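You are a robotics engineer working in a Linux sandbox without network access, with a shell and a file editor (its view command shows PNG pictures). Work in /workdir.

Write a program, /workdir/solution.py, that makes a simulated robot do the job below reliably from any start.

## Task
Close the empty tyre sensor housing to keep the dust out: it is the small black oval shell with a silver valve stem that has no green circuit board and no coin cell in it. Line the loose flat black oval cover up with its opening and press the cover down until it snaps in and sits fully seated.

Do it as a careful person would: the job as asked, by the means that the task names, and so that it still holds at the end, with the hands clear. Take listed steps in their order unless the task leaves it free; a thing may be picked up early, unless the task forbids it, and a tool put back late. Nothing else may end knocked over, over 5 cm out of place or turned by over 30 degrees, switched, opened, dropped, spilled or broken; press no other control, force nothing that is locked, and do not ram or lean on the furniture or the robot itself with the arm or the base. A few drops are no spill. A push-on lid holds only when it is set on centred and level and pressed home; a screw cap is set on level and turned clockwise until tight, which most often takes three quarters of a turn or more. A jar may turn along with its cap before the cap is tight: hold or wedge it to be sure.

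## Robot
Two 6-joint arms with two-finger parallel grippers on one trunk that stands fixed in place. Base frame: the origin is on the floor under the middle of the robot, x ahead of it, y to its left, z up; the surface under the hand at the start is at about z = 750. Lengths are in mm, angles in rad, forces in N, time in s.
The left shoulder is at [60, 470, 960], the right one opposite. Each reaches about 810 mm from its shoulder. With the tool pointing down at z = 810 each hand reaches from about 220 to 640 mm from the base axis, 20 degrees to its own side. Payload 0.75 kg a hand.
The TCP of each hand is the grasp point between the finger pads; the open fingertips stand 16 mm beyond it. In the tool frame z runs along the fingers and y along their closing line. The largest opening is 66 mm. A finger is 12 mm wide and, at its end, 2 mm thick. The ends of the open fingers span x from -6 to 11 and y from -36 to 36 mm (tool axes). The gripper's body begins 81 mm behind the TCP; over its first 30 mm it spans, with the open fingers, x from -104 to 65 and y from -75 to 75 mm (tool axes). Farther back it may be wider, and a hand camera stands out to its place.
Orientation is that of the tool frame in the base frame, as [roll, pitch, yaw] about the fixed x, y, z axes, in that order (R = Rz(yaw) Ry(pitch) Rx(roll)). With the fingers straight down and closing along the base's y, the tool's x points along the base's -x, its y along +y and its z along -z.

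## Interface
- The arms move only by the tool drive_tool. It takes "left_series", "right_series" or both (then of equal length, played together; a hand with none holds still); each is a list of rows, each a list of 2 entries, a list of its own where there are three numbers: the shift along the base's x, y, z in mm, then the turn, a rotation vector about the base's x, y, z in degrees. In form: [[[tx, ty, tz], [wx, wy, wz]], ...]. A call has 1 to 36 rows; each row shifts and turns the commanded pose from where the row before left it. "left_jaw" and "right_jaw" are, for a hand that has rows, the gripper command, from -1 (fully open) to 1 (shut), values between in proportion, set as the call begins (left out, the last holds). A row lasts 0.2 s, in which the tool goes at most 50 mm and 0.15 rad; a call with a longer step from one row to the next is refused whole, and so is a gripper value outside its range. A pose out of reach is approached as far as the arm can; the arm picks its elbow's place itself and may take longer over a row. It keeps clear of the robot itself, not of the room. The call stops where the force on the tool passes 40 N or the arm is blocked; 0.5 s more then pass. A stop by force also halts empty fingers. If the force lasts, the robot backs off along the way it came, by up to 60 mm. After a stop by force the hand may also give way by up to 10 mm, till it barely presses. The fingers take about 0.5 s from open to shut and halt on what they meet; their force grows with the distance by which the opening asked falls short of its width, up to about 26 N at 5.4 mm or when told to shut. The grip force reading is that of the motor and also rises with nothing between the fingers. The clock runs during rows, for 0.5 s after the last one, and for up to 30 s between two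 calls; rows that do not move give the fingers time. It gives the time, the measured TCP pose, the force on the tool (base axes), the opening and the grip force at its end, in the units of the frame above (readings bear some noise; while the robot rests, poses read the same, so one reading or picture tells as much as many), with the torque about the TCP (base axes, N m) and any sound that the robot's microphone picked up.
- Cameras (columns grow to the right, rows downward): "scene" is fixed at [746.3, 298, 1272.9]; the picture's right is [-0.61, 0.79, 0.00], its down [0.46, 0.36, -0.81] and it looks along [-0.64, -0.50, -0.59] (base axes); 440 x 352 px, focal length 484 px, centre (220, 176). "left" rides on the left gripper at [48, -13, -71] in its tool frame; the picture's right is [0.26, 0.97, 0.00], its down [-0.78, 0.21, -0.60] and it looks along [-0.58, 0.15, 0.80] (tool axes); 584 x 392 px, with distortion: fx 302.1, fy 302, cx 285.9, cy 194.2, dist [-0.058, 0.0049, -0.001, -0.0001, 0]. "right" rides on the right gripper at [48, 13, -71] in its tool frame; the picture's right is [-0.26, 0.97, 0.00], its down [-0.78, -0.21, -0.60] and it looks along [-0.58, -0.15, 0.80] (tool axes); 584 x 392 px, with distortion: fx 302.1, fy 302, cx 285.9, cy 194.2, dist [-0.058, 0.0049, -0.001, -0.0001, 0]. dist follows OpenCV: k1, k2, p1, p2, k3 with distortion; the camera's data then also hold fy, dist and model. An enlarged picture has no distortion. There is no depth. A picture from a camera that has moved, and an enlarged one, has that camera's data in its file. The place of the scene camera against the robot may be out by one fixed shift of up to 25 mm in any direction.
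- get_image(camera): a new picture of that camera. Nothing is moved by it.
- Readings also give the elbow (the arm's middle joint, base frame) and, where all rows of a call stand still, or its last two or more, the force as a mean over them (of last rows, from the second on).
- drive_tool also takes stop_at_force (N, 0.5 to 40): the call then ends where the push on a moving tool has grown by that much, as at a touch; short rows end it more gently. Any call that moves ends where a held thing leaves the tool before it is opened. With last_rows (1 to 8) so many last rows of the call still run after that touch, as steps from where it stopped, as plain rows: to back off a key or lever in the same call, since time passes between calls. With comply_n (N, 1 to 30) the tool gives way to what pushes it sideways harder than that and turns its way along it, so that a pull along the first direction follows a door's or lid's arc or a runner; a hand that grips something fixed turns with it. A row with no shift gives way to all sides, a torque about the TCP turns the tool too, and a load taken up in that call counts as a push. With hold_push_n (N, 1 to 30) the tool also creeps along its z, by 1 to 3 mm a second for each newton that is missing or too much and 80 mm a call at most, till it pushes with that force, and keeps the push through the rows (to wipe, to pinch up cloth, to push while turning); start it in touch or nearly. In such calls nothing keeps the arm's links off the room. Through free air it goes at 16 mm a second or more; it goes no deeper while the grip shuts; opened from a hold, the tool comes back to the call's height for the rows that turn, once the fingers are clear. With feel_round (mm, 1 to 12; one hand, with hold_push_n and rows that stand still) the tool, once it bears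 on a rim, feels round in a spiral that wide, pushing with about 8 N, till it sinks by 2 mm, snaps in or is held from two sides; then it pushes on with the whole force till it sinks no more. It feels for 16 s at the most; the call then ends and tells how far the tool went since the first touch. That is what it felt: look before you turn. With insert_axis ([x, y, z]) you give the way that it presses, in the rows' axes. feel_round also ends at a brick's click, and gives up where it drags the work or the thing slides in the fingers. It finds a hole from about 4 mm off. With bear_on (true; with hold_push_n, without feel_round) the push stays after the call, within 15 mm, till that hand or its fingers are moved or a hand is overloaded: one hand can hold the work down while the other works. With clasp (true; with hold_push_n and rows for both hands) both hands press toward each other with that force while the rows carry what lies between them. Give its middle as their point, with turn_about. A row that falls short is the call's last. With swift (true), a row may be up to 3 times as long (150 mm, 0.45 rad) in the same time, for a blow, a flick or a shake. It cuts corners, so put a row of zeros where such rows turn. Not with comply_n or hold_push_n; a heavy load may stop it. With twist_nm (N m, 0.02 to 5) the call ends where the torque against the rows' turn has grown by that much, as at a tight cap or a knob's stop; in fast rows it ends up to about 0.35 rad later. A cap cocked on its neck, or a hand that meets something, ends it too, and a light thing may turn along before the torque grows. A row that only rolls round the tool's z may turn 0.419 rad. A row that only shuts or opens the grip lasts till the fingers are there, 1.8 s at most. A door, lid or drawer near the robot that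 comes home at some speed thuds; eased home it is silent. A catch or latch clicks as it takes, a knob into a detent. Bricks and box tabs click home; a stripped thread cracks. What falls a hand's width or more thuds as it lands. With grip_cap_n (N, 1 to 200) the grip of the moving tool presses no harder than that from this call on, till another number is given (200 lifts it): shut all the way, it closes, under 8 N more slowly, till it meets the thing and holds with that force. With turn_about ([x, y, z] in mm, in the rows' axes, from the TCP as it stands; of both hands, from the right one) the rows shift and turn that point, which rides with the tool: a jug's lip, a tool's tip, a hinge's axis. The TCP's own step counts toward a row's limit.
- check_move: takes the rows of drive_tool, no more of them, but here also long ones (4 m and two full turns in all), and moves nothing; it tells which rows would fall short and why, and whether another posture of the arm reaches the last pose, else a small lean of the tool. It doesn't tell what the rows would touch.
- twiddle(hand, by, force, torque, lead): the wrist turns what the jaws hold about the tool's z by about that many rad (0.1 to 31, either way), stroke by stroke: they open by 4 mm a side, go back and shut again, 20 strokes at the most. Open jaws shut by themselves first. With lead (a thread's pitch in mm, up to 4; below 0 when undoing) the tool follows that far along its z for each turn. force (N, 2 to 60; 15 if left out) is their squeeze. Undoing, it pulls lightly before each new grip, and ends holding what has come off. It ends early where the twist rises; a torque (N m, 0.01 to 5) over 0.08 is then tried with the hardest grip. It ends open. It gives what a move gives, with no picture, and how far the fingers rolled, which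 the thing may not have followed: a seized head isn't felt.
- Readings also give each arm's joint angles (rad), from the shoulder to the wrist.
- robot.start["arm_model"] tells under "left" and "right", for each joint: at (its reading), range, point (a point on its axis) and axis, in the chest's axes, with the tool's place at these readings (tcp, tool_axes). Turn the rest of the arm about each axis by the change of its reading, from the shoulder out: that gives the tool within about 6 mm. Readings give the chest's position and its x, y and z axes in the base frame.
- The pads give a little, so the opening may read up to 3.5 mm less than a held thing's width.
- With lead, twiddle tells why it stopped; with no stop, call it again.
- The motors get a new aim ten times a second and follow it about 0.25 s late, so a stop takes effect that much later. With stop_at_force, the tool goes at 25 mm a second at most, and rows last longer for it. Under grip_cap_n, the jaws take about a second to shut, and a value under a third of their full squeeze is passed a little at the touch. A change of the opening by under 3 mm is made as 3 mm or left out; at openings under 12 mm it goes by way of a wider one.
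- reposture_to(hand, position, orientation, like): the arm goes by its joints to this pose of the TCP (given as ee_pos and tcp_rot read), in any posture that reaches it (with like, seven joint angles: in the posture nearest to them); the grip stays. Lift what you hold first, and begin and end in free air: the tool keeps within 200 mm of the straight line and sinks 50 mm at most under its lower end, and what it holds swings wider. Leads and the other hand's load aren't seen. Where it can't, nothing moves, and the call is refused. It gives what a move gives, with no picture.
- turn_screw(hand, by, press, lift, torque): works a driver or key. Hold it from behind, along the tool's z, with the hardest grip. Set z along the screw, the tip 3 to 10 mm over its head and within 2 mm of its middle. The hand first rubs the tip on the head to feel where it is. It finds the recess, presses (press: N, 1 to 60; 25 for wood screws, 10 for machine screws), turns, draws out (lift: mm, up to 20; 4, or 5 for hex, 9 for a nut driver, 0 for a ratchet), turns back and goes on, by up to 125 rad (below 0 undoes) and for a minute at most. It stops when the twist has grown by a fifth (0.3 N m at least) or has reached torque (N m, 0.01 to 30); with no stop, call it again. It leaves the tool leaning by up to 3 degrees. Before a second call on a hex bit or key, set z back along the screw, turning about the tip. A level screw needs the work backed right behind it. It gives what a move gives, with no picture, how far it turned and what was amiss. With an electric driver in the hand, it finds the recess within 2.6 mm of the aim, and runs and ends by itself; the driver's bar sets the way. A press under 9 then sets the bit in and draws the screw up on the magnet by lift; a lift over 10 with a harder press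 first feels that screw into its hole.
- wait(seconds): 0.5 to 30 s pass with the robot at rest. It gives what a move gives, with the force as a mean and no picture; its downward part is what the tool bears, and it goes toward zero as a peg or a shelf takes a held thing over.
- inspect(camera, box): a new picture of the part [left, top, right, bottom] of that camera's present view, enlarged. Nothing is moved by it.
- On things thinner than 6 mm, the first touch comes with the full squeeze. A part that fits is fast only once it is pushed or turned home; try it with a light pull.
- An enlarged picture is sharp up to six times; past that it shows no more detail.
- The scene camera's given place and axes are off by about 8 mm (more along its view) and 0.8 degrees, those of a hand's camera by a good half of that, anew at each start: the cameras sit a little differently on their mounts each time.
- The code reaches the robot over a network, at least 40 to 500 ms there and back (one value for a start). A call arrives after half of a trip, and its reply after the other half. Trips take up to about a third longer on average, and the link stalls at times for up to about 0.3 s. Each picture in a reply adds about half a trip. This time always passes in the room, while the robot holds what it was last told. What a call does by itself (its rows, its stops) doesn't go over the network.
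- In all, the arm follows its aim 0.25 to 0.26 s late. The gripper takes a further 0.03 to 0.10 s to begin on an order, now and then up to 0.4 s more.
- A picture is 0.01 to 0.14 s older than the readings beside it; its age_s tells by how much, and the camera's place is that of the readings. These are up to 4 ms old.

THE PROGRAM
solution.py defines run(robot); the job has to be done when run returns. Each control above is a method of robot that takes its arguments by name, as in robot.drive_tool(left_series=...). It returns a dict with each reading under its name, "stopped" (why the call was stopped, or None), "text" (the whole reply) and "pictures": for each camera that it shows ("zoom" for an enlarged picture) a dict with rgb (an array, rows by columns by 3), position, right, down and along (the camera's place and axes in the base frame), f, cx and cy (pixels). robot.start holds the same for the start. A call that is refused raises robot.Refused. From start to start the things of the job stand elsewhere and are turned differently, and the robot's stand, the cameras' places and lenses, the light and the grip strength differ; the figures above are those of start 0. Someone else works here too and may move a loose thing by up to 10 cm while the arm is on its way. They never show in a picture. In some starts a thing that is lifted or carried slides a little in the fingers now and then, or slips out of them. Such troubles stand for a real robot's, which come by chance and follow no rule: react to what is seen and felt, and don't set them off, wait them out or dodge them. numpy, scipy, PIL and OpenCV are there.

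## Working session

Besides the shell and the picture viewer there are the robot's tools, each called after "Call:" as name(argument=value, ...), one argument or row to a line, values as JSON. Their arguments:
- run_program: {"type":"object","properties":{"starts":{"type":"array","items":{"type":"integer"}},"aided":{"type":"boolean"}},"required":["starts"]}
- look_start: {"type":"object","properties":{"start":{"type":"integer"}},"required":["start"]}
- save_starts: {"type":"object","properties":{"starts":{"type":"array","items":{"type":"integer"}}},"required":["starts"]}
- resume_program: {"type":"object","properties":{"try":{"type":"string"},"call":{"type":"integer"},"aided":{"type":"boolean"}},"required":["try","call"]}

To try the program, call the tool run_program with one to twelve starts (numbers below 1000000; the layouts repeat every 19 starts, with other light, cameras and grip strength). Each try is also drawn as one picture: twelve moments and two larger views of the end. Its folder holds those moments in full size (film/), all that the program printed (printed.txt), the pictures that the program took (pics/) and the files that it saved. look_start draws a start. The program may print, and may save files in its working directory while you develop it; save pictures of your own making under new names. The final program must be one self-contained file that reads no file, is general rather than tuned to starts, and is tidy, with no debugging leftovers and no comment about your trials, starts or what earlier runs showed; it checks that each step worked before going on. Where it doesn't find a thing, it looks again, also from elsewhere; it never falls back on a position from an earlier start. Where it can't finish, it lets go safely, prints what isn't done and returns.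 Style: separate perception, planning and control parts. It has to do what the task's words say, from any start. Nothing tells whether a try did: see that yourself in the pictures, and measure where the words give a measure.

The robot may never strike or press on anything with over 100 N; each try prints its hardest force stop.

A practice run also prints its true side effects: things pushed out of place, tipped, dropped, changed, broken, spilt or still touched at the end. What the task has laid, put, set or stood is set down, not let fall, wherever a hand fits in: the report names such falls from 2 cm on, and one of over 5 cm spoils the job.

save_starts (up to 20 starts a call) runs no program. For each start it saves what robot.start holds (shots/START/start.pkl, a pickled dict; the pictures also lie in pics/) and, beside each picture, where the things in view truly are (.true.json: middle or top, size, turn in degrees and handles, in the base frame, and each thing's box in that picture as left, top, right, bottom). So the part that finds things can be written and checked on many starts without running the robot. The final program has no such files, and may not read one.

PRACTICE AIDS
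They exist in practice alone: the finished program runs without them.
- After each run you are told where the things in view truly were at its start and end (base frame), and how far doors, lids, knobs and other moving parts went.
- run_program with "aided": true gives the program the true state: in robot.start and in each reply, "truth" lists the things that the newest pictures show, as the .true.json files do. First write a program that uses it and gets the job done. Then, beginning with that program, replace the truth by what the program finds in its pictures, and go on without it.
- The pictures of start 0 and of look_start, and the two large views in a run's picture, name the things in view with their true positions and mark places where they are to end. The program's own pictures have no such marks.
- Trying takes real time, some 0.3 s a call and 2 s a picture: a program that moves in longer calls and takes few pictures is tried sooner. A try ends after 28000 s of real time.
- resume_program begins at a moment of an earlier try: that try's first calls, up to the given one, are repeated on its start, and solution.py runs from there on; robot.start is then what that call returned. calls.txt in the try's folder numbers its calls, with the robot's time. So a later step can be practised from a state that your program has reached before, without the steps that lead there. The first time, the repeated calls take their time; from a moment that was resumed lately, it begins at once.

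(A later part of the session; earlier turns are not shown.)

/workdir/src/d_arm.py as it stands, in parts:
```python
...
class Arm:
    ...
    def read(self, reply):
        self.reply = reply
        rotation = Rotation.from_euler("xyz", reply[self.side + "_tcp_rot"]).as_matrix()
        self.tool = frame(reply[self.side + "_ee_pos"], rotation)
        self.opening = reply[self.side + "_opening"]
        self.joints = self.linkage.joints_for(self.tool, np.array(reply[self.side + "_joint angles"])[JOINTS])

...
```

```bash
cd /workdir && cat > ends.py <<'EOF'
import sys,re,glob,numpy as np
for d in sorted(g for r in sys.argv[1:] for g in glob.glob(f'runs/{r}_start*')):
    t=open(d+'/dbg.txt').read()
    H=re.findall(r'truth housing (\[.*?\]) (\S+) (\S+) (\[.*?\])',t);C=re.findall(r'truth r cover (\[.*?\]) (\S+) (\S+) (\[.*?\])',t)
    h,c=H[-1],C[-1]
    sn=re.findall(r"heard[^']*",t)
    print(d[5:],'cover',c[0],c[3],'tilt',c[2],'dyaw',(float(c[1])-float(h[1])+90)%180-90,'dist',round(float(np.hypot(*(np.array(eval(c[0]))-eval(h[0]))[:2])),1),[s[7:40] for s in sn],re.findall(r'INSPECT (\[.*?\])',t)[-1:])
EOF
python3 ends.py 049 048; cat x8.py
```

```text
048_start112 cover [462.0, -88.0, 762.0] [761.0, 764.0] tilt 0 dyaw 0.0 dist 17.5 ['snap'] ['[-0.52  0.35  2.45  0.31 -0.22  0.16]']
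048_start113 cover [385.0, -145.0, 762.0] [761.0, 764.0] tilt 0 dyaw 0.0 dist 19.1 ['snap'] ['[-0.47 -0.12  2.41  0.43 -0.71 -0.09]']
048_start114 cover [408.0, -142.0, 762.0] [761.0, 764.0] tilt 0 dyaw 1.0 dist 18.4 ['snap'] ['[-1.07 -0.03  2.54  0.06  0.04  0.02]']
048_start115 cover [298.0, -110.0, 762.0] [761.0, 764.0] tilt 0 dyaw 0.0 dist 19.1 ['snap'] ['[ 1.03 -0.22  2.69 -0.26  1.3  -0.64]']
048_start116 cover [422.0, 34.0, 762.0] [761.0, 764.0] tilt 0 dyaw 0.0 dist 20.2 ['snap'] ['[-0.64  0.22  2.55 -0.45 -0.25 -0.17]']
048_start117 cover [385.0, -99.0, 762.0] [761.0, 764.0] tilt 0 dyaw 1.0 dist 17.0 ['snap'] ['[-0.2  -0.13  2.42 -0.36 -0.33 -0.79]']
048_start118 cover [362.0, -91.0, 762.0] [761.0, 764.0] tilt 0 dyaw 1.0 dist 19.2 ['snap'] ['[-0.54 -0.1   2.52  0.1  -0.94 -0.7 ]']
048_start119 cover [333.0, 4.0, 762.0] [761.0, 764.0] tilt 0 dyaw 0.0 dist 18.4 ['snap'] ['[-0.61  0.67  2.45 -0.29 -0.77 -0.13]']
048_start120 cover [337.0, -75.0, 762.0] [761.0, 764.0] tilt 0 dyaw 0.0 dist 19.4 ['snap'] ['[ 1.61 -0.31  2.73 -0.12  1.84  0.46]']
048_start121 cover [459.0, -48.0, 762.0] [761.0, 764.0] tilt 0 dyaw 0.0 dist 62.6 ['snap'] ['[-0.44 -0.12  2.46  0.31 -0.67 -0.3 ]']
048_start122 cover [358.0, -169.0, 762.0] [761.0, 764.0] tilt 0 dyaw 0.0 dist 18.9 ['snap'] ['[-0.75  0.14  2.5  -0.1  -0.2   0.36]']
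048_start123 cover [373.0, -102.0, 762.0] [761.0, 764.0] tilt 0 dyaw 0.0 dist 19.2 ['snap'] ['[-0.64 -0.36  2.47  0.08 -0.73 -0.26]']
049_start140 cover [491.0, -6.0, 761.0] [759.0, 762.0] tilt 0 dyaw -1.0 dist 19.4 ['snap'] ['[-1.36 -0.3   2.65  0.16  0.53 -0.3 ]']
049_start144 cover [545.0, -81.0, 761.0] [759.0, 762.0] tilt 0 dyaw 0.0 dist 18.9 ['snap'] ['[-0.63  0.56  2.56  0.15  0.21  0.21]']
049_start145 cover [467.0, -19.0, 761.0] [759.0, 763.0] tilt 0 dyaw -1.0 dist 19.0 ['snap'] ['[-0.3   0.39  2.46  0.28 -0.36 -0.35]']
049_start146 cover [470.0, 18.0, 761.0] [759.0, 762.0] tilt 0 dyaw 0.0 dist 19.1 ['snap'] ['[-1.   -0.04  2.43  0.02 -1.22 -0.47]']
049_start159 cover [496.0, -12.0, 761.0] [759.0, 762.0] tilt 0 dyaw 0.0 dist 18.9 ['snap'] ['[ 0.52 -0.15  2.33  0.26 -2.11 -0.75]']
049_start163 cover [547.0, -78.0, 761.0] [759.0, 762.0] tilt 0 dyaw 0.0 dist 19.4 ['snap'] ['[-0.05 -0.04  2.46 -0.1   0.28 -2.45]']
049_start164 cover [460.0, -19.0, 761.0] [759.0, 762.0] tilt 0 dyaw 1.0 dist 19.3 ['snap'] ['[-0.72  0.23  2.41  0.11 -0.63  0.03]']
049_start165 cover [468.0, 23.0, 761.0] [759.0, 762.0] tilt 0 dyaw 0.0 dist 19.2 ['snap'] ['[-0.83 -0.15  2.46  0.36 -0.68 -0.54]']
# drop scenarios: offset of the cover from the opening (x along the hand, y toward the stem, yaw, gap)
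DROPS={0:(-12,0,0,16),1:(-35,0,0,28),3:(-3,2,6,10),4:(-25,-12,30,28),8:(0,-26,5,28),9:(-20,22,10,28),5:(-48,0,0,28),6:(8,-5,60,28),10:(-27,0,0,22),14:(10,-36,0,28),16:(-5,30,70,28),18:(25,4,-10,28)}
PLACES={0:(390,-135),1:(283,-98),3:(376,-116),4:(381,-95),8:(342,-159),9:(376,-121),5:(326,21),6:(364,-33),10:(334,29),14:(423,-121),16:(370,-152),18:(397,-160)}
_lu=Job.line_up
def line_up(self):
    global DROP
    if DROP is None: return _lu(self)
    x,y,a,g=DROP;DROP=None;hand=self.hand
    self.carry(facing(self.poses[HOUSING], hand.shoulder) @ shift(-35));self.sight(HOUSING,30)
    H=self.pose(HOUSING);s=-np.sign(H[:3,0]@self.poses[HOUSING][:3,0])
    hand.travel(hovering(H@upright(x,y*s,0,a),hand.held,28));hand.travel(hovering(H@upright(x,y*s,0,a),hand.held,g))
    hand.held=None;hand.grip(38);raise Setback('DROPPED')
Job.line_up=line_up
def run(robot):
  global DROP
  c=[t for t in robot.start['truth'] if t['name']=='empty sensor housing'][0]['centre']
  k=min(PLACES,key=lambda k:np.hypot(*np.subtract(PLACES[k],c[:2])));DROP=DROPS[k];note('DROP',k,DROP)
  robot=Proxy(robot)
  try:
    j=Job(robot);j.prepare()
    for k in range(6):
      try:
        if k: j.recover()
        if not j.closed: j.close_housing()
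        j.put_back();break
      except Setback as e: print(str(e)[:70])
    else: j.recover()
    j.park(j.hand);print('closed',j.closed)
  except Exception as e: print(traceback.format_exc())
  finally: dump()
```

```bash
cd /workdir; ls; wc -l src/*; cat mk.sh; cat x1.py; cat x8.py
```

```text
dev.py
e1.py
e2.py
ed.py
ends.py
keep.py
lg.sh
m1.py
m2.py
m3.py
m4.py
m5.py
m6.py
m7.py
m8.py
mk.sh
mont.py
old
pics
reg.py
runs
sh.py
shots
solution.py
speck.py
specks.npy
src
start0
t1.py
t10.py
t11.py
t12.py
t13.py
t14.py
t15.py
t16.py
t17.py
t18.py
t19.py
t2.py
t20.py
t21.py
t22.py
t23.py
t24.py
t25.py
t26.py
t27.py
t28.py
t29.py
t3.py
t30.py
t31.py
t32.py
t33.py
t34.py
t4.py
t5.py
t6.py
t7.py
t8.py
t9.py
v
x1.py
x2.py
x3.py
x4.py
x5.py
x6.py
x7.py
x8.py
x9.py
xlib.py
xres.py
  140 src/a_geom.py
  390 src/b_vision.py
  115 src/c_plan.py
  263 src/d_arm.py
  420 src/e_job.py
   12 src/f_run.py
 1340 total
#!/bin/bash
cat src/[a-z]_*.py "$@" > solution.py

_run=run
def run(robot):
  robot=Proxy(robot)
  try: _run(robot)
  except Exception as e: print(traceback.format_exc())
  finally: dump()
_mis=misalignment
def misalignment(c,h):
  r=_mis(c,h)
  if _i.stack(0)[1].function=='set_on': note('   INSPECT',to_vector(inverse(h)@c),r)
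  return r
# drop scenarios: offset of the cover from the opening (x along the hand, y toward the stem, yaw, gap)
DROPS={0:(-12,0,0,16),1:(-35,0,0,28),3:(-3,2,6,10),4:(-25,-12,30,28),8:(0,-26,5,28),9:(-20,22,10,28),5:(-48,0,0,28),6:(8,-5,60,28),10:(-27,0,0,22),14:(10,-36,0,28),16:(-5,30,70,28),18:(25,4,-10,28)}
PLACES={0:(390,-135),1:(283,-98),3:(376,-116),4:(381,-95),8:(342,-159),9:(376,-121),5:(326,21),6:(364,-33),10:(334,29),14:(423,-121),16:(370,-152),18:(397,-160)}
_lu=Job.line_up
def line_up(self):
    global DROP
    if DROP is None: return _lu(self)
    x,y,a,g=DROP;DROP=None;hand=self.hand
    self.carry(facing(self.poses[HOUSING], hand.shoulder) @ shift(-35));self.sight(HOUSING,30)
    H=self.pose(HOUSING);s=-np.sign(H[:3,0]@self.poses[HOUSING][:3,0])
    hand.travel(hovering(H@upright(x,y*s,0,a),hand.held,28));hand.travel(hovering(H@upright(x,y*s,0,a),hand.held,g))
    hand.held=None;hand.grip(38);raise Setback('DROPPED')
Job.line_up=line_up
def run(robot):
  global DROP
  c=[t for t in robot.start['truth'] if t['name']=='empty sensor housing'][0]['centre']
  k=min(PLACES,key=lambda k:np.hypot(*np.subtract(PLACES[k],c[:2])));DROP=DROPS[k];note('DROP',k,DROP)
  robot=Proxy(robot)
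  try:
    j=Job(robot);j.prepare()
    for k in range(6):
      try:
        if k: j.recover()
        if not j.closed: j.close_housing()
        j.put_back();break
      except Setback as e: print(str(e)[:70])
    else: j.recover()
    j.park(j.hand);print('closed',j.closed)
  except Exception as e: print(traceback.format_exc())
  finally: dump()
```

```bash
cd /workdir; cat src/a_geom.py src/b_vision.py | head -c 29000
```

```text
"""Closes the empty tyre sensor housing with the loose cover. Lengths are in mm, angles in degrees."""

import copy
from collections import namedtuple
from itertools import product

import cv2
import numpy as np
from scipy.spatial import cKDTree
from scipy.spatial.transform import Rotation

# ---------------------------------------------------------------- geometry

X, Y, Z = np.eye(3)


def frame(position=(0, 0, 0), rotation=None):
    """A rigid transform as a 4 x 4 matrix."""
    result = np.eye(4)
    result[:3, 3] = position
    if rotation is not None:
        result[:3, :3] = rotation
    return result


def turn(axis, degrees):
    return frame(rotation=Rotation.from_rotvec(axis * degrees, degrees=True).as_matrix())


def shift(x=0.0, y=0.0, z=0.0):
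    return frame((x, y, z))


def inverse(pose):
    return frame(-pose[:3, :3].T @ pose[:3, 3], pose[:3, :3].T)


def apply(pose, points):
    return np.asarray(points) @ pose[:3, :3].T + pose[:3, 3]


def from_vector(vector):
    """A transform from a shift and a rotation vector."""
    return frame(vector[:3], cv2.Rodrigues(np.radians(vector[3:]))[0])


def to_vector(pose):
    return np.r_[pose[:3, 3], Rotation.from_matrix(pose[:3, :3]).as_rotvec(degrees=True)]


def difference(target, current):
    """The shift and turn along the base axes from one pose to another."""
    return to_vector(frame(target[:3, 3] - current[:3, 3], target[:3, :3] @ current[:3, :3].T))


def heading(pose):
    return np.degrees(np.arctan2(pose[1, 0], pose[0, 0]))


def upright(x, y, z, degrees):
    return shift(x, y, z) @ turn(Z, degrees)


def level(pose):
    return upright(*pose[:3, 3], heading(pose))


def span(first, second):
    """The level distance between two poses."""
    return np.hypot(*(first[:2, 3] - second[:2, 3]))


def aligned(pose, direction):
    """An oval's pose, turned end for end if need be so that its x points the given way."""
    return pose if pose[:3, 0] @ direction >= 0 else pose @ turn(Z, 180)


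def oval(length, width, radius, height=0.0):
    """Points round a level rectangle with rounded corners."""
    angle = np.linspace(0, np.pi / 2, 12)
    corner = np.c_[length / 2 - radius * (1 - np.cos(angle)), width / 2 - radius * (1 - np.sin(angle))]
    ring = np.vstack([corner, corner[::-1] * [-1, 1], -corner, corner[::-1] * [1, -1]])
    return np.c_[ring, np.full(len(ring), height)]


def oval_distance(points, length, width, radius):
    """How far points lie outside such a rectangle (negative inside), seen from above."""
    beyond = np.abs(points[..., :2]) - [length / 2 - radius, width / 2 - radius]
    return np.linalg.norm(np.maximum(beyond, 0), axis=-1) + np.minimum(beyond.max(axis=-1), 0) - radius


def grid(half_x, half_y, step):
    """Points of a level raster round the origin; columns run along x and rows along y."""
    x, y = np.meshgrid(np.arange(-half_x, half_x + step / 2, step), np.arange(-half_y, half_y + step / 2, step))
    return np.dstack([x, y, np.zeros_like(x, float)])


# ---------------------------------------------------------------- the parts and the gripper

# A part's frame lies in the middle of its top, with x along its length and z up. Its outline is a
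# rounded rectangle: length, width and corner radius. The housing's valve stem points along -y.
Part = namedtuple("Part", "name outline height")
COVER = Part("cover", (65.0, 27.8, 11.1), 2.5)
RESTING_COVER = COVER._replace(name="cover at the housing")
HOUSING = Part("housing", (66.8, 29.7, 12.0), 10.7)
STEM = np.array([(x, y, z) for x in (-11, 5) for y in (-58, -14) for z in (-8, 15)], float)
MARK = np.array([0.6, -4.0, 0.0])    # the small light ring on the cover
TABLE_HEIGHT = 750.0

# The light specks on the housing's rim and on its floor. They show in light and shade, where its black outline doesn't.
SPECKS = np.array([
    (-31.1, -7.7, 0.0), (-30.0, -9.4, 0.1), (-28.1, -11.6, -0.1), (-20.6, -13.6, 0.1), (-18.1, -13.4, 0.0),
    (-16.9, -14.0, 0.1), (3.2, -13.7, 0.6), (16.9, -13.8, 0.7), (21.8, -13.7, 0.8), (24.8, -13.4, 0.2),
    (26.3, -12.3, 0.1), (28.6, -10.3, 0.3), (29.4, -10.5, -0.3), (31.5, -8.0, 0.1), (30.4, -7.6, 0.6),
    (31.7, -6.0, 0.6), (31.8, -4.2, 0.6), (32.0, -0.1, 0.3), (32.3, 1.6, 0.2), (32.6, 4.1, -0.2), (30.4, 7.4, 0.4),
    (31.5, 7.9, 0.0), (30.7, 9.3, 0.3), (29.2, 9.3, 0.4), (29.3, 10.8, 0.6), (27.3, 11.1, 0.5), (26.9, 12.2, 0.7),
    (25.1, 13.0, 0.5), (23.1, 13.2, 0.3), (22.0, 13.9, 0.4), (13.9, 13.3, 0.2), (10.7, 13.7, 0.1), (4.7, 13.2, 0.1),
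    (-0.2, 13.7, 0.1), (-7.3, 13.7, 0.0), (-21.6, 13.6, -0.1), (-23.7, 13.7, 0.3), (-25.4, 12.3, 0.4),
    (-28.4, 11.0, 0.3), (-29.5, 9.1, 0.3), (-31.1, 6.4, 0.2),
    (-24.9, -9.6, -7.8), (-22.7, -6.8, -8.0), (-21.3, 7.6, -8.1), (-21.1, 0.6, -7.8), (-17.0, 1.7, -8.3),
    (-17.0, -2.4, -8.0), (-16.6, 4.8, -8.1), (-15.5, 1.8, -8.2), (-15.5, -8.4, -8.2), (-13.7, -8.1, -8.2),
    (-11.7, 9.2, -8.0), (-11.4, -1.2, -7.9), (-10.9, -5.3, -8.0), (-10.6, 4.8, -8.1), (-10.1, 0.5, -8.0),
    (-9.5, -0.7, -8.0), (-9.4, -3.4, -8.1), (-8.7, -9.4, -8.0), (-7.3, -7.0, -8.2), (-6.7, -0.4, -8.0),
    (-6.2, 2.3, -8.0), (-5.8, -10.2, -7.9), (-4.0, -4.1, -8.0), (-3.7, 0.7, -8.2), (-3.5, 7.9, -8.0),
    (-2.8, -6.3, -8.1), (-2.3, 9.7, -8.0), (-2.0, -0.9, -8.0), (-1.8, -4.6, -8.2), (-1.3, 0.6, -8.1),
    (-0.4, -5.5, -8.1), (0.3, -11.1, -8.2), (2.1, 10.6, -8.0), (2.2, -3.3, -8.0), (2.5, -0.7, -8.1), (3.2, 1.3, -8.0),
    (3.9, 6.4, -8.0), (5.3, 5.1, -8.1), (5.7, -3.2, -8.2), (6.2, 10.1, -8.1), (6.3, 5.7, -8.2), (6.6, -0.1, -8.0),
    (8.3, -8.5, -8.2), (8.4, 4.3, -8.1), (8.4, 9.8, -8.1), (9.2, -0.7, -8.1),
])

# The frame between the fingertips, in the tool frame: z up along the fingers, x toward the camera.
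TIPS = shift(5.5, 0, 16) @ turn(X, 180)
FULL_OPENING = 66.0
PAD_GIVE = 0.6    # the opening reads this much less than the width of a firmly held thing


def hull_of(part, margin=0.0):
    """The corners of a part's convex body, grown by a margin."""
    outline = np.add(part.outline, [2 * margin, 2 * margin, margin])
    return np.vstack([oval(*outline), oval(*outline, -1.5 if part is COVER else -part.height)])


# ---------------------------------------------------------------- perception

def redness(rgb):
    """How much redder each pixel is than grey plastic; full glare, which only the table gives, counts as red."""
    red, green, _ = cv2.split(cv2.GaussianBlur(rgb, (0, 0), 0.6))
    lit = (green > 15) & (red < 200)
    grey = np.percentile(red[lit] / green[lit], 2) if lit.any() else 1.0
    return np.maximum(np.maximum(red - grey * green, 0), 2 * (red - 195)).astype(np.float32)


class View:
    """A picture, the pose of its camera, and which parts of it are free of known things in front."""

    def __init__(self, picture, camera):
        self.rgb = np.asarray(picture["rgb"], np.float32)
        self.camera = camera
        self.focal = np.array([picture["f"], picture.get("fy", picture["f"])], float)
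        self.centre = np.array([picture["cx"], picture["cy"]], float) - 0.5
        self.radial = np.array(picture.get("dist", (0, 0)), float)[:2]
        self.size = np.array(self.rgb.shape[1::-1])
        self.red = redness(self.rgb)
        self.table = np.clip((self.red - 4) / 14, 0, 1)
        self.free = np.ones_like(self.red)

    def project(self, pose, points):
        """The pixels of points that are given in the frame `pose`."""
        local = apply(inverse(self.camera) @ pose, points)
        flat = local[..., :2] / np.maximum(local[..., 2:], 1e-3)
        square = np.minimum((flat ** 2).sum(axis=-1, keepdims=True), 2.5)
        return flat * (1 + self.radial[0] * square + self.radial[1] * square ** 2) * self.focal + self.centre

    def cast(self, pose, pixels, heights):
        """The x and y in the frame `pose` at which the pixels of an enlarged picture lie, for each height."""
        camera = inverse(pose) @ self.camera
        rays = np.c_[(pixels - self.centre) / self.focal, np.ones(len(pixels))] @ camera[:3, :3].T
        return camera[:2, 3] + rays[:, :2] / rays[:, 2:] * (np.reshape(heights, (-1, 1, 1)) - camera[2, 3])

    def scale(self, pose):
        """Pixels per mm at the origin of `pose`."""
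        return self.focal[0] / max((inverse(self.camera) @ pose)[2, 3], 40.0)

    def sample(self, image, pixels):
        pixels = np.atleast_2d(pixels).astype(np.float32)
        return cv2.remap(image, pixels[..., 0], pixels[..., 1], cv2.INTER_LINEAR, borderValue=(np.nan,) * 4)

    def without(self, pose, *bodies):
        """This view with the given convex bodies masked out."""
        view = copy.copy(self)
        view.free = self.free.copy()
        for corners in bodies:
            pixels = np.round(np.clip(self.project(pose, corners), -2e4, 2e4)).astype(np.int32)
            cv2.fillConvexPoly(view.free, cv2.convexHull(pixels), 0)
        return view

    def shows(self, pixels):
        return self.sample(self.free, pixels).reshape(pixels.shape[:-1]) > 0.99


def camera_pose(picture):
    axes = np.array([picture["right"], picture["down"], picture["along"]]).T
    return frame(picture["position"], Rotation.from_matrix(axes).as_matrix())


def peak_offset(before, at, after):
    """Where the parabola through three samples has its top, in samples from the middle one."""
    return np.clip(0.5 * (before - after) / np.minimum(before - 2 * at + after, -1e-6), -0.5, 0.5)


def solve(residuals, start, spread, noise):
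    """Robust least squares for values that are expected within about `spread` of zero."""
    values = np.array(start, float)
    stiffness = np.eye(len(values)) / np.square(spread)
    for _ in range(6):
        misfit = residuals(values) / noise
        slope = np.array([residuals(values + d) / noise - misfit for d in np.eye(len(values)) * 1e-3]) / 1e-3
        weighted = slope / (1 + (misfit / 2) ** 2)
        step = np.linalg.solve(weighted @ slope.T + stiffness, weighted @ misfit + stiffness @ values)
        values -= step
        if np.abs(step).max() < 0.005:
            break
    return values


def search_ovals(view, plane, reach, angles, step, count):
    """The poses on a plane, within `reach` of its origin, that look most like a black oval on the table."""
    half = np.ceil((COVER.outline[0] / 2 + 6) / step) * step
    places = grid(reach[0] + half, reach[1] + half, step)
    pixels = view.project(plane, places)
    top = np.where(view.shows(pixels), view.sample(view.table, pixels) - 0.5, 0).astype(np.float32)
    layers = []
    for angle in angles:
        distance = oval_distance(apply(turn(Z, -angle), grid(half, half, step)), *COVER.outline) - 0.5
        inside = (distance < 0) * np.where(distance > -5, 3.0, 1.0)
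        outside = 1.0 * ((distance > 0) & (distance < 5))
        kernel = outside / outside.sum() - inside / inside.sum()
        layers.append(cv2.matchTemplate(top, kernel.astype(np.float32), cv2.TM_CCORR))
    border = int(half / step)
    places, scores, best = places[border:-border, border:-border], np.max(layers, axis=0), np.argmax(layers, axis=0)
    poses = []
    while len(poses) < count and scores.max() > 0.2:
        peak = np.unravel_index(scores.argmax(), scores.shape)
        poses.append(plane @ upright(*places[peak], angles[best[peak]]))
        scores[np.linalg.norm(places - places[peak], axis=-1) < 30] = 0
    return poses


# ---- the cover, by the outline of its top

def outline_points(outline, count=160):
    """Evenly spread points of an outline, and their outward normals."""
    ring = oval(*outline)
    ring = np.vstack([ring, ring[:1]])
    way = np.r_[0, np.cumsum(np.linalg.norm(np.diff(ring, axis=0), axis=1))]
    points = np.array([np.interp(np.arange(count) / count * way[-1], way, values) for values in ring.T]).T
    normals = np.cross(np.roll(points, -1, axis=0) - np.roll(points, 1, axis=0), Z)
    return points, normals / np.linalg.norm(normals, axis=1, keepdims=True)


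def find_edges(view, pixels, normals, reach):
    """Near each pixel, the first step outward from grey plastic to red table or dark shade, and whether there is one."""
    steps = np.arange(-np.ceil(reach) - 4.5, np.ceil(reach) + 4.6, 0.5)
    tangents = np.c_[-normals[:, 1], normals[:, 0]]
    lines = pixels[:, None] + steps[None, :, None] * normals[:, None]
    image = np.dstack([view.red, view.rgb[..., 2]])
    profiles = np.mean([view.sample(image, lines + k * tangents[:, None]) for k in range(-3, 4)], axis=0)
    red, blue = np.lib.stride_tricks.sliding_window_view(profiles.transpose(2, 0, 1), 17, axis=2)
    kernel = np.arange(-8, 9) * np.exp(-0.5 * (np.arange(-8, 9) / 2.4) ** 2)
    kernel /= kernel[9:].sum()
    rise = np.nan_to_num(np.maximum(red @ kernel, 0) + 0.7 * np.maximum(-blue @ kernel, 0))
    before, at, after = rise[:, :-2], rise[:, 1:-1], rise[:, 2:]
    clutter = np.nan_to_num(3 * red[:, 1:-1, 0] + 0.2 * blue[:, 1:-1, 0]) + 4
    peaks = np.where((at >= before) & (at >= after), at / (at + clutter), 0)
    first = np.maximum.accumulate(np.pad(peaks, ((0, 0), (1, 0)))[:, :-1], axis=1) < 0.25
    scores = peaks * np.where(first, 1, 0.3) * np.exp(-0.5 * (steps[9:-9] / reach) ** 2)
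    best = np.arange(len(pixels)), scores.argmax(axis=1)
    offset = steps[9:-9][best[1]] + 0.5 * peak_offset(before[best], at[best], after[best])
    return pixels + offset[:, None] * normals, peaks[best] > 0.2


def fit_cover(view, guess, spread, reaches):
    """Fit the cover's outline to the picture; gives its pose and the share of the visible outline that was found.

    `spread` tells how far the guess may be off along and about its own axes, and `reaches` how far
    to search in each round. A seventh value takes up how far the picture's blur shifts all edges.
    """
    points, outward = outline_points(COVER.outline)
    values, scale, share = np.zeros(7), view.scale(guess), 0.0
    for reach in reaches:
        reach = max(reach * scale, 2.0)
        pose = guess @ from_vector(values[:6])
        pixels = view.project(pose, points)
        tangents = view.project(pose, points + 0.1 * np.cross(Z, outward)) - pixels
        normals = np.c_[-tangents[:, 1], tangents[:, 0]] / np.linalg.norm(tangents, axis=1, keepdims=True)
        usable = view.shows(pixels + 4 * normals) & view.shows(pixels)
        edges, found = find_edges(view, pixels, normals, reach)
        found &= usable
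        if found.sum() < 25:
            return pose, 0.0

        def residuals(v):
            return ((view.project(guess @ from_vector(v[:6]), points) - edges) * normals).sum(axis=1)[found] + v[6]

        values = solve(residuals, values, np.r_[spread, 0.5], max(reach / 5, 0.6))
        share = np.sum(np.abs(residuals(values)) < max(1.2, 0.3 * scale)) / usable.sum()
    return guess @ from_vector(values[:6]), share


def looks_plain(view, pose):
    """Whether the oval at a pose is evenly grey, apart from the mark near the cover's middle."""
    places = grid(28, 11, 0.25)
    pixels = view.project(pose, places)
    wanted = view.shows(pixels) & (np.abs(places[..., 0]) > 4) & (oval_distance(places, *COVER.outline) < -5)
    if wanted.mean() < 0.3:
        return False
    light = np.log(cv2.GaussianBlur(np.nan_to_num(view.sample(view.rgb, pixels))[..., 1], (0, 0), 1) + 15)
    marks = np.abs(light - cv2.medianBlur(light, 5)) + cv2.morphologyEx(light, cv2.MORPH_TOPHAT, np.ones((9, 9)))
    return np.mean(marks[wanted] > 0.25) < 0.01 and view.sample(view.table, pixels)[wanted].mean() < 0.4


def locate_cover(view, guess, reach):
    """The cover's pose from a guess that is off by up to `reach`, or None where it isn't to be seen."""
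    starts = search_ovals(view, guess, (reach, reach), range(-15, 16, 3), 1.0, 1) + [guess]
    fits = [fit_cover(view, start, [3, 3, 8, 4, 4, 3], (3, 2, 1.5, 0.7, 0.5)) for start in starts]
    pose, share = max(fits, key=lambda fit: fit[1])
    return pose if share > 0.7 and looks_plain(view, pose) else None


def has_slid(view, pose):
    """Whether the held cover is no longer at its pose in the picture, judged by its free end."""
    fits = [fit_cover(view, pose, [1, 0.3, 0.3, 0.3, 2, 0.5], reaches) for reaches in ((0.5, 0.5), (3, 1.5, 0.5))]
    found, share = max(fits, key=lambda fit: fit[1])
    moved = np.linalg.norm(view.project(found, -32 * X) - view.project(pose, -32 * X)) / view.scale(pose)
    return share < 0.6 or moved > 0.7


# ---- a cover that may lean on the housing, black on black, by its mark

def find_mark(view, plane, reach):
    """The pixel that looks most like the cover's mark within `reach` of a plane's origin, and how much so."""
    pixels = view.project(plane, grid(reach + 5, reach + 5, 0.25))
    light = np.log(cv2.GaussianBlur(np.nan_to_num(view.sample(view.rgb, pixels))[..., 1], (0, 0), 1) + 15)
    light = cv2.morphologyEx(light, cv2.MORPH_TOPHAT, np.ones((15, 15)))
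    ring = np.exp(-((np.linalg.norm(grid(5, 5, 0.25), axis=-1) - 1.25) / 0.7) ** 2).astype(np.float32)
    pixels = pixels[20:-20, 20:-20]
    grey = view.sample(cv2.blur(view.free * (1 - view.table), (15, 15)), pixels) > 0.2
    scores = cv2.matchTemplate(light, ring, cv2.TM_CCOEFF_NORMED) * grey
    return pixels[np.unravel_index(scores.argmax(), scores.shape)], scores.max()


def resting_poses(view, mark):
    """The poses that put the cover's mark at a pixel while it lies on the table or the housing, or leans between them."""
    leans = [turn(Y, pitch) @ turn(X, roll) for pitch, roll in product(range(-20, 21, 10), range(-36, 37, 18))]
    rests = [shift(z=-apply(lean, oval(*COVER.outline))[:, 2].min()) @ lean for lean in leans] + [shift(z=HOUSING.height)]
    for rest, angle, error in product(rests, range(0, 360, 3), (-3, 3)):
        pose = upright(0, 0, TABLE_HEIGHT + COVER.height + error, angle) @ rest
        place = apply(pose, MARK)
        yield shift(*view.cast(frame(), mark[None], place[2])[0, 0] - place[:2]) @ pose


def locate_resting_cover(view, guess, reach):
    """The rough pose of a cover within `reach` of a guess, however it rests, or None."""
    mark, likeness = find_mark(view, level(guess), reach + 5)
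    points, outward = outline_points(COVER.outline, 60)
    rings = points + np.reshape([-3, -1, 1, 3], (4, 1, 1)) * outward
    light = cv2.GaussianBlur(np.log(view.rgb[..., 1] + 15), (0, 0), 0.3 * view.scale(guess))

    def score(pose):
        pixels = view.project(pose, rings)
        table, brightness = (np.nan_to_num(view.sample(image, pixels)) for image in (view.table, light))
        edge = np.minimum(np.abs(brightness[2] - brightness[1]) / 0.3, 1)
        return np.mean(([-2, -2, 1, 1] @ table + edge) * view.shows(pixels).all(axis=0)) / 2

    pose = max(resting_poses(view, mark), key=score)
    return pose if likeness > 0.8 and score(pose) > 0.3 else None


# ---- the housing, by its specks

PATTERN_STEP = 0.2


def find_specks(view, scale):
    """The pixels at the middle of light specks; lines and edges give none."""
    sigma = 0.45 * scale
    light = cv2.GaussianBlur(np.log(view.rgb[..., 1] + view.rgb[..., 2] + 30), (0, 0), sigma)
    xx, yy, xy = (cv2.Sobel(light, cv2.CV_32F, *order) * sigma ** 2 / 4 for order in ((2, 0), (0, 2), (1, 1)))
    bulge = cv2.GaussianBlur(np.maximum(-(xx + yy) / 2 - np.hypot((xx - yy) / 2, xy), 0), (0, 0), sigma / 2)
    peaks = (bulge == cv2.dilate(bulge, np.ones((5, 5)))) & (bulge > 0.012) & (view.free > 0)
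    rows, columns = np.add(np.nonzero(peaks[1:-1, 1:-1]), 1)
    return np.c_[columns + peak_offset(*(bulge[rows, columns + k] for k in (-1, 0, 1))),
                 rows + peak_offset(*(bulge[rows + k, columns] for k in (-1, 0, 1)))]


def vote_poses(view, specks, guess, reach, angles, heights, count):
    """The poses near a guess for which most pairs of a known and a seen speck agree."""
    cell, candidates = 0.5, []
    half = int(reach / cell)
    size = 2 * half + 1
    for height in heights:
        places = view.cast(guess, specks, SPECKS[:, 2] + height)
        for angle in angles:
            cells = np.round((places - apply(turn(Z, angle), SPECKS)[:, None, :2]) / cell).reshape(-1, 2) + half
            cells = cells[((cells >= 0) & (cells < size)).all(axis=1)].astype(int)
            votes = np.bincount(cells @ [size, 1], minlength=size ** 2).reshape(size, size).astype(np.float32)
            votes = cv2.GaussianBlur(votes, (0, 0), 0.9) - cv2.GaussianBlur(votes, (0, 0), 3)
            x, y = (np.array(np.unravel_index(votes.argmax(), votes.shape)) - half) * cell
            candidates.append((votes.max(), guess @ upright(x, y, height, angle)))
    return [pose for _, pose in sorted(candidates, key=lambda candidate: -candidate[0])[:count]]


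def fit_specks(view, specks, guess, play):
    """Fit the known specks to the seen ones; gives the pose, and which of them match and which are in view.

    `play` tells how far the guess may be off in tilt; its height may be off by a little more.
    """
    values, scale, tree = np.zeros(6), view.scale(guess), cKDTree(specks)
    for reach in (1.2, 1.2, 0.9, 0.9, 0.6, 0.5, 0.5):
        pixels = view.project(guess @ from_vector(values), SPECKS)
        distance, nearest = tree.query(pixels)
        visible = view.shows(pixels)
        paired = visible & (distance < reach * scale)
        if paired.sum() < 3:
            break

        def residuals(v):
            return (view.project(guess @ from_vector(v), SPECKS[paired]) - specks[nearest[paired]]).ravel()

        values = solve(residuals, values, np.array([3, 3, 1.6 * play, play, play, 3]), reach * scale / 3)
    return guess @ from_vector(values), visible & (distance < 0.35 * scale), visible


def match_housing(view, guess, reach, angles, heights, play):
    """The best of several fits of the housing's specks."""
    specks = find_specks(view, view.scale(guess))
    if len(specks) < 3:
        return guess, np.zeros(len(SPECKS), bool), np.ones(len(SPECKS), bool)
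    starts = vote_poses(view, specks, guess, reach, angles, heights, 6)
    return max((fit_specks(view, specks, start, play) for start in starts), key=lambda fit: fit[1].sum())


def locate_housing(view, guess, reach):
    """The empty housing's pose from a guess that is off by up to `reach` and may be end for end, or None."""
    pose, matched, visible = match_housing(view, guess, reach, np.r_[-15:16:3, 165:196:3], (-14, -7, 0, 7, 14), 5)
    on_floor = matched & (SPECKS[:, 2] < -4)
    return pose if matched.sum() >= max(22, 0.33 * visible.sum()) and on_floor.sum() >= 4 else None


def locate_covered_housing(view, cover, guess):
    """The housing's pose by the specks that a cover leaves in sight, or None where too few show."""
    view = view.without(cover, hull_of(COVER, 0.5))
    pose, matched, visible = match_housing(view, guess, 25, range(-15, 16, 3), (-7, 0, 7), 3)
    return level(pose) if matched.sum() >= max(7, 0.38 * visible.sum()) else None


def rim_pattern(view, housing, margin):
    """The fine pattern in the plane of the housing's rim, seen from above, and where it is in view."""
    places = grid(34 + margin, 16 + margin, PATTERN_STEP) + 0.3 * Z
    pixels = view.project(housing, places)
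    seen = view.shows(pixels).astype(np.float32)
    light = np.log(np.nan_to_num(view.sample(view.rgb, pixels))[..., 1:].sum(axis=-1) + 30) * seen
    fine, coarse = (cv2.GaussianBlur(light, (0, 0), sigma) / (cv2.GaussianBlur(seen, (0, 0), sigma) + 1e-3)
                    for sigma in (1.2, 5))
    return np.clip(fine - coarse, -0.25, 0.25) * seen, seen


def learn_rim(view, housing):
    """The pattern of the rim alone, and the band that it fills."""
    pattern, seen = rim_pattern(view, housing, 0)
    band = seen * (np.abs(oval_distance(grid(34, 16, PATTERN_STEP), *HOUSING.outline) + 1.5) < 1.3)
    return pattern * band, band


def follow_rim(view, rim, guess, reach):
    """The housing's pose by what shows of its rim, from a guess that is shifted by up to `reach`, or None."""
    known, band = rim
    pattern, seen = rim_pattern(view, guess, reach)
    shared, known_energy, seen_energy = (cv2.matchTemplate(image, template, cv2.TM_CCORR) for image, template in
                                         ((pattern, known), (seen, known ** 2), (pattern ** 2, band)))
    floor = 0.02 * np.sum(known ** 2)
    scores = shared / np.sqrt((np.abs(known_energy) + floor) * (np.abs(seen_energy) + floor))
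    row, column = np.add(np.unravel_index(scores[1:-1, 1:-1].argmax(), np.subtract(scores.shape, 2)), 1)
    peak = np.array([column + peak_offset(*scores[row, column - 1:column + 2]),
                     row + peak_offset(*scores[row - 1:row + 2, column])])
    rivals = scores.copy()
    rivals[max(row - 5, 0):row + 6, max(column - 5, 0):column + 6] = 0
    distinct = scores[row, column] > max(0.3, rivals.max() + 0.08)
    return guess @ shift(*peak * PATTERN_STEP - reach) if distinct else None


LOCATE = {COVER: locate_cover, RESTING_COVER: locate_resting_cover, HOUSING: locate_housing}


# ---- the fingers

def finger_edges(opening):
    """Points along the end and the far edge of each finger, in the frame between the fingertips."""
    lines = np.array([[(5.2, -0.2, 0), (-5.9, -0.2, 0)], [(-5.9, -0.2, 0), (-13.7, 2.1, 22)]]) + [0, opening / 2, 0]
    lines = np.vstack([lines, lines[:, ::-1] * [1, -1, 1]])
    part = np.linspace(0.1, 0.9, 12)[None, :, None]
    return lines[:, :1] * (1 - part) + lines[:, 1:] * part


def finger_bodies(opening):
    """The corners of both fingers with a small margin, in the frame between the fingertips."""
    corners = np.array([(5.6, -0.6, -0.4), (-6.3, -0.6, -0.4), (5.6, 2.4, -0.4), (-6.3, 2.4, -0.4),
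                        (14, -0.6, 50), (-25, -0.6, 50), (14, 26, 50), (-25, 26, 50)]) + [0, opening / 2, 0]
    return corners, corners * [1, -1, 1]


def locate_camera(pictures, mount, opening):
    """Where a hand's camera truly sits, from the open fingers in pictures with different backgrounds."""
    view = View(pictures[0], mount)
    contrast = np.mean([np.log(np.float32(picture["rgb"]) + 8) @ np.float32([1.3, -0.35, -0.65])
                        for picture in pictures], axis=0)
    lines = finger_edges(opening)
    points = lines.reshape(-1, 3)
    along = np.diff(view.project(frame(), lines[:, [0, -1]]), axis=1)[:, 0]
    normals = np.c_[along[:, 1], -along[:, 0]] / np.linalg.norm(along, axis=1)[:, None]
    normals = np.repeat(normals, lines.shape[1], axis=0)
    offset = np.zeros(3)
    for step, blur, cap in ((1.0, 1.5, 0.5), (0.08, 0.8, 1.0)):
        smooth = cv2.GaussianBlur(contrast, (0, 0), blur)
        trials = offset + step * np.mgrid[-18:19, -18:19, -18:19].reshape(3, -1).T
        pixels = view.project(frame(), points[:, None] + trials[None]).reshape(len(points), 37, -1, 2)
        rise = [view.sample(smooth, line + 1.3 * blur * normal) - view.sample(smooth, line - 1.3 * blur * normal)
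                for line, normal in zip(pixels, normals)]
        offset = trials[np.argmax(np.clip(np.nan_to_num(rise), -0.2, cap).sum(axis=0))]
    return shift(*-offset) @ mount
```

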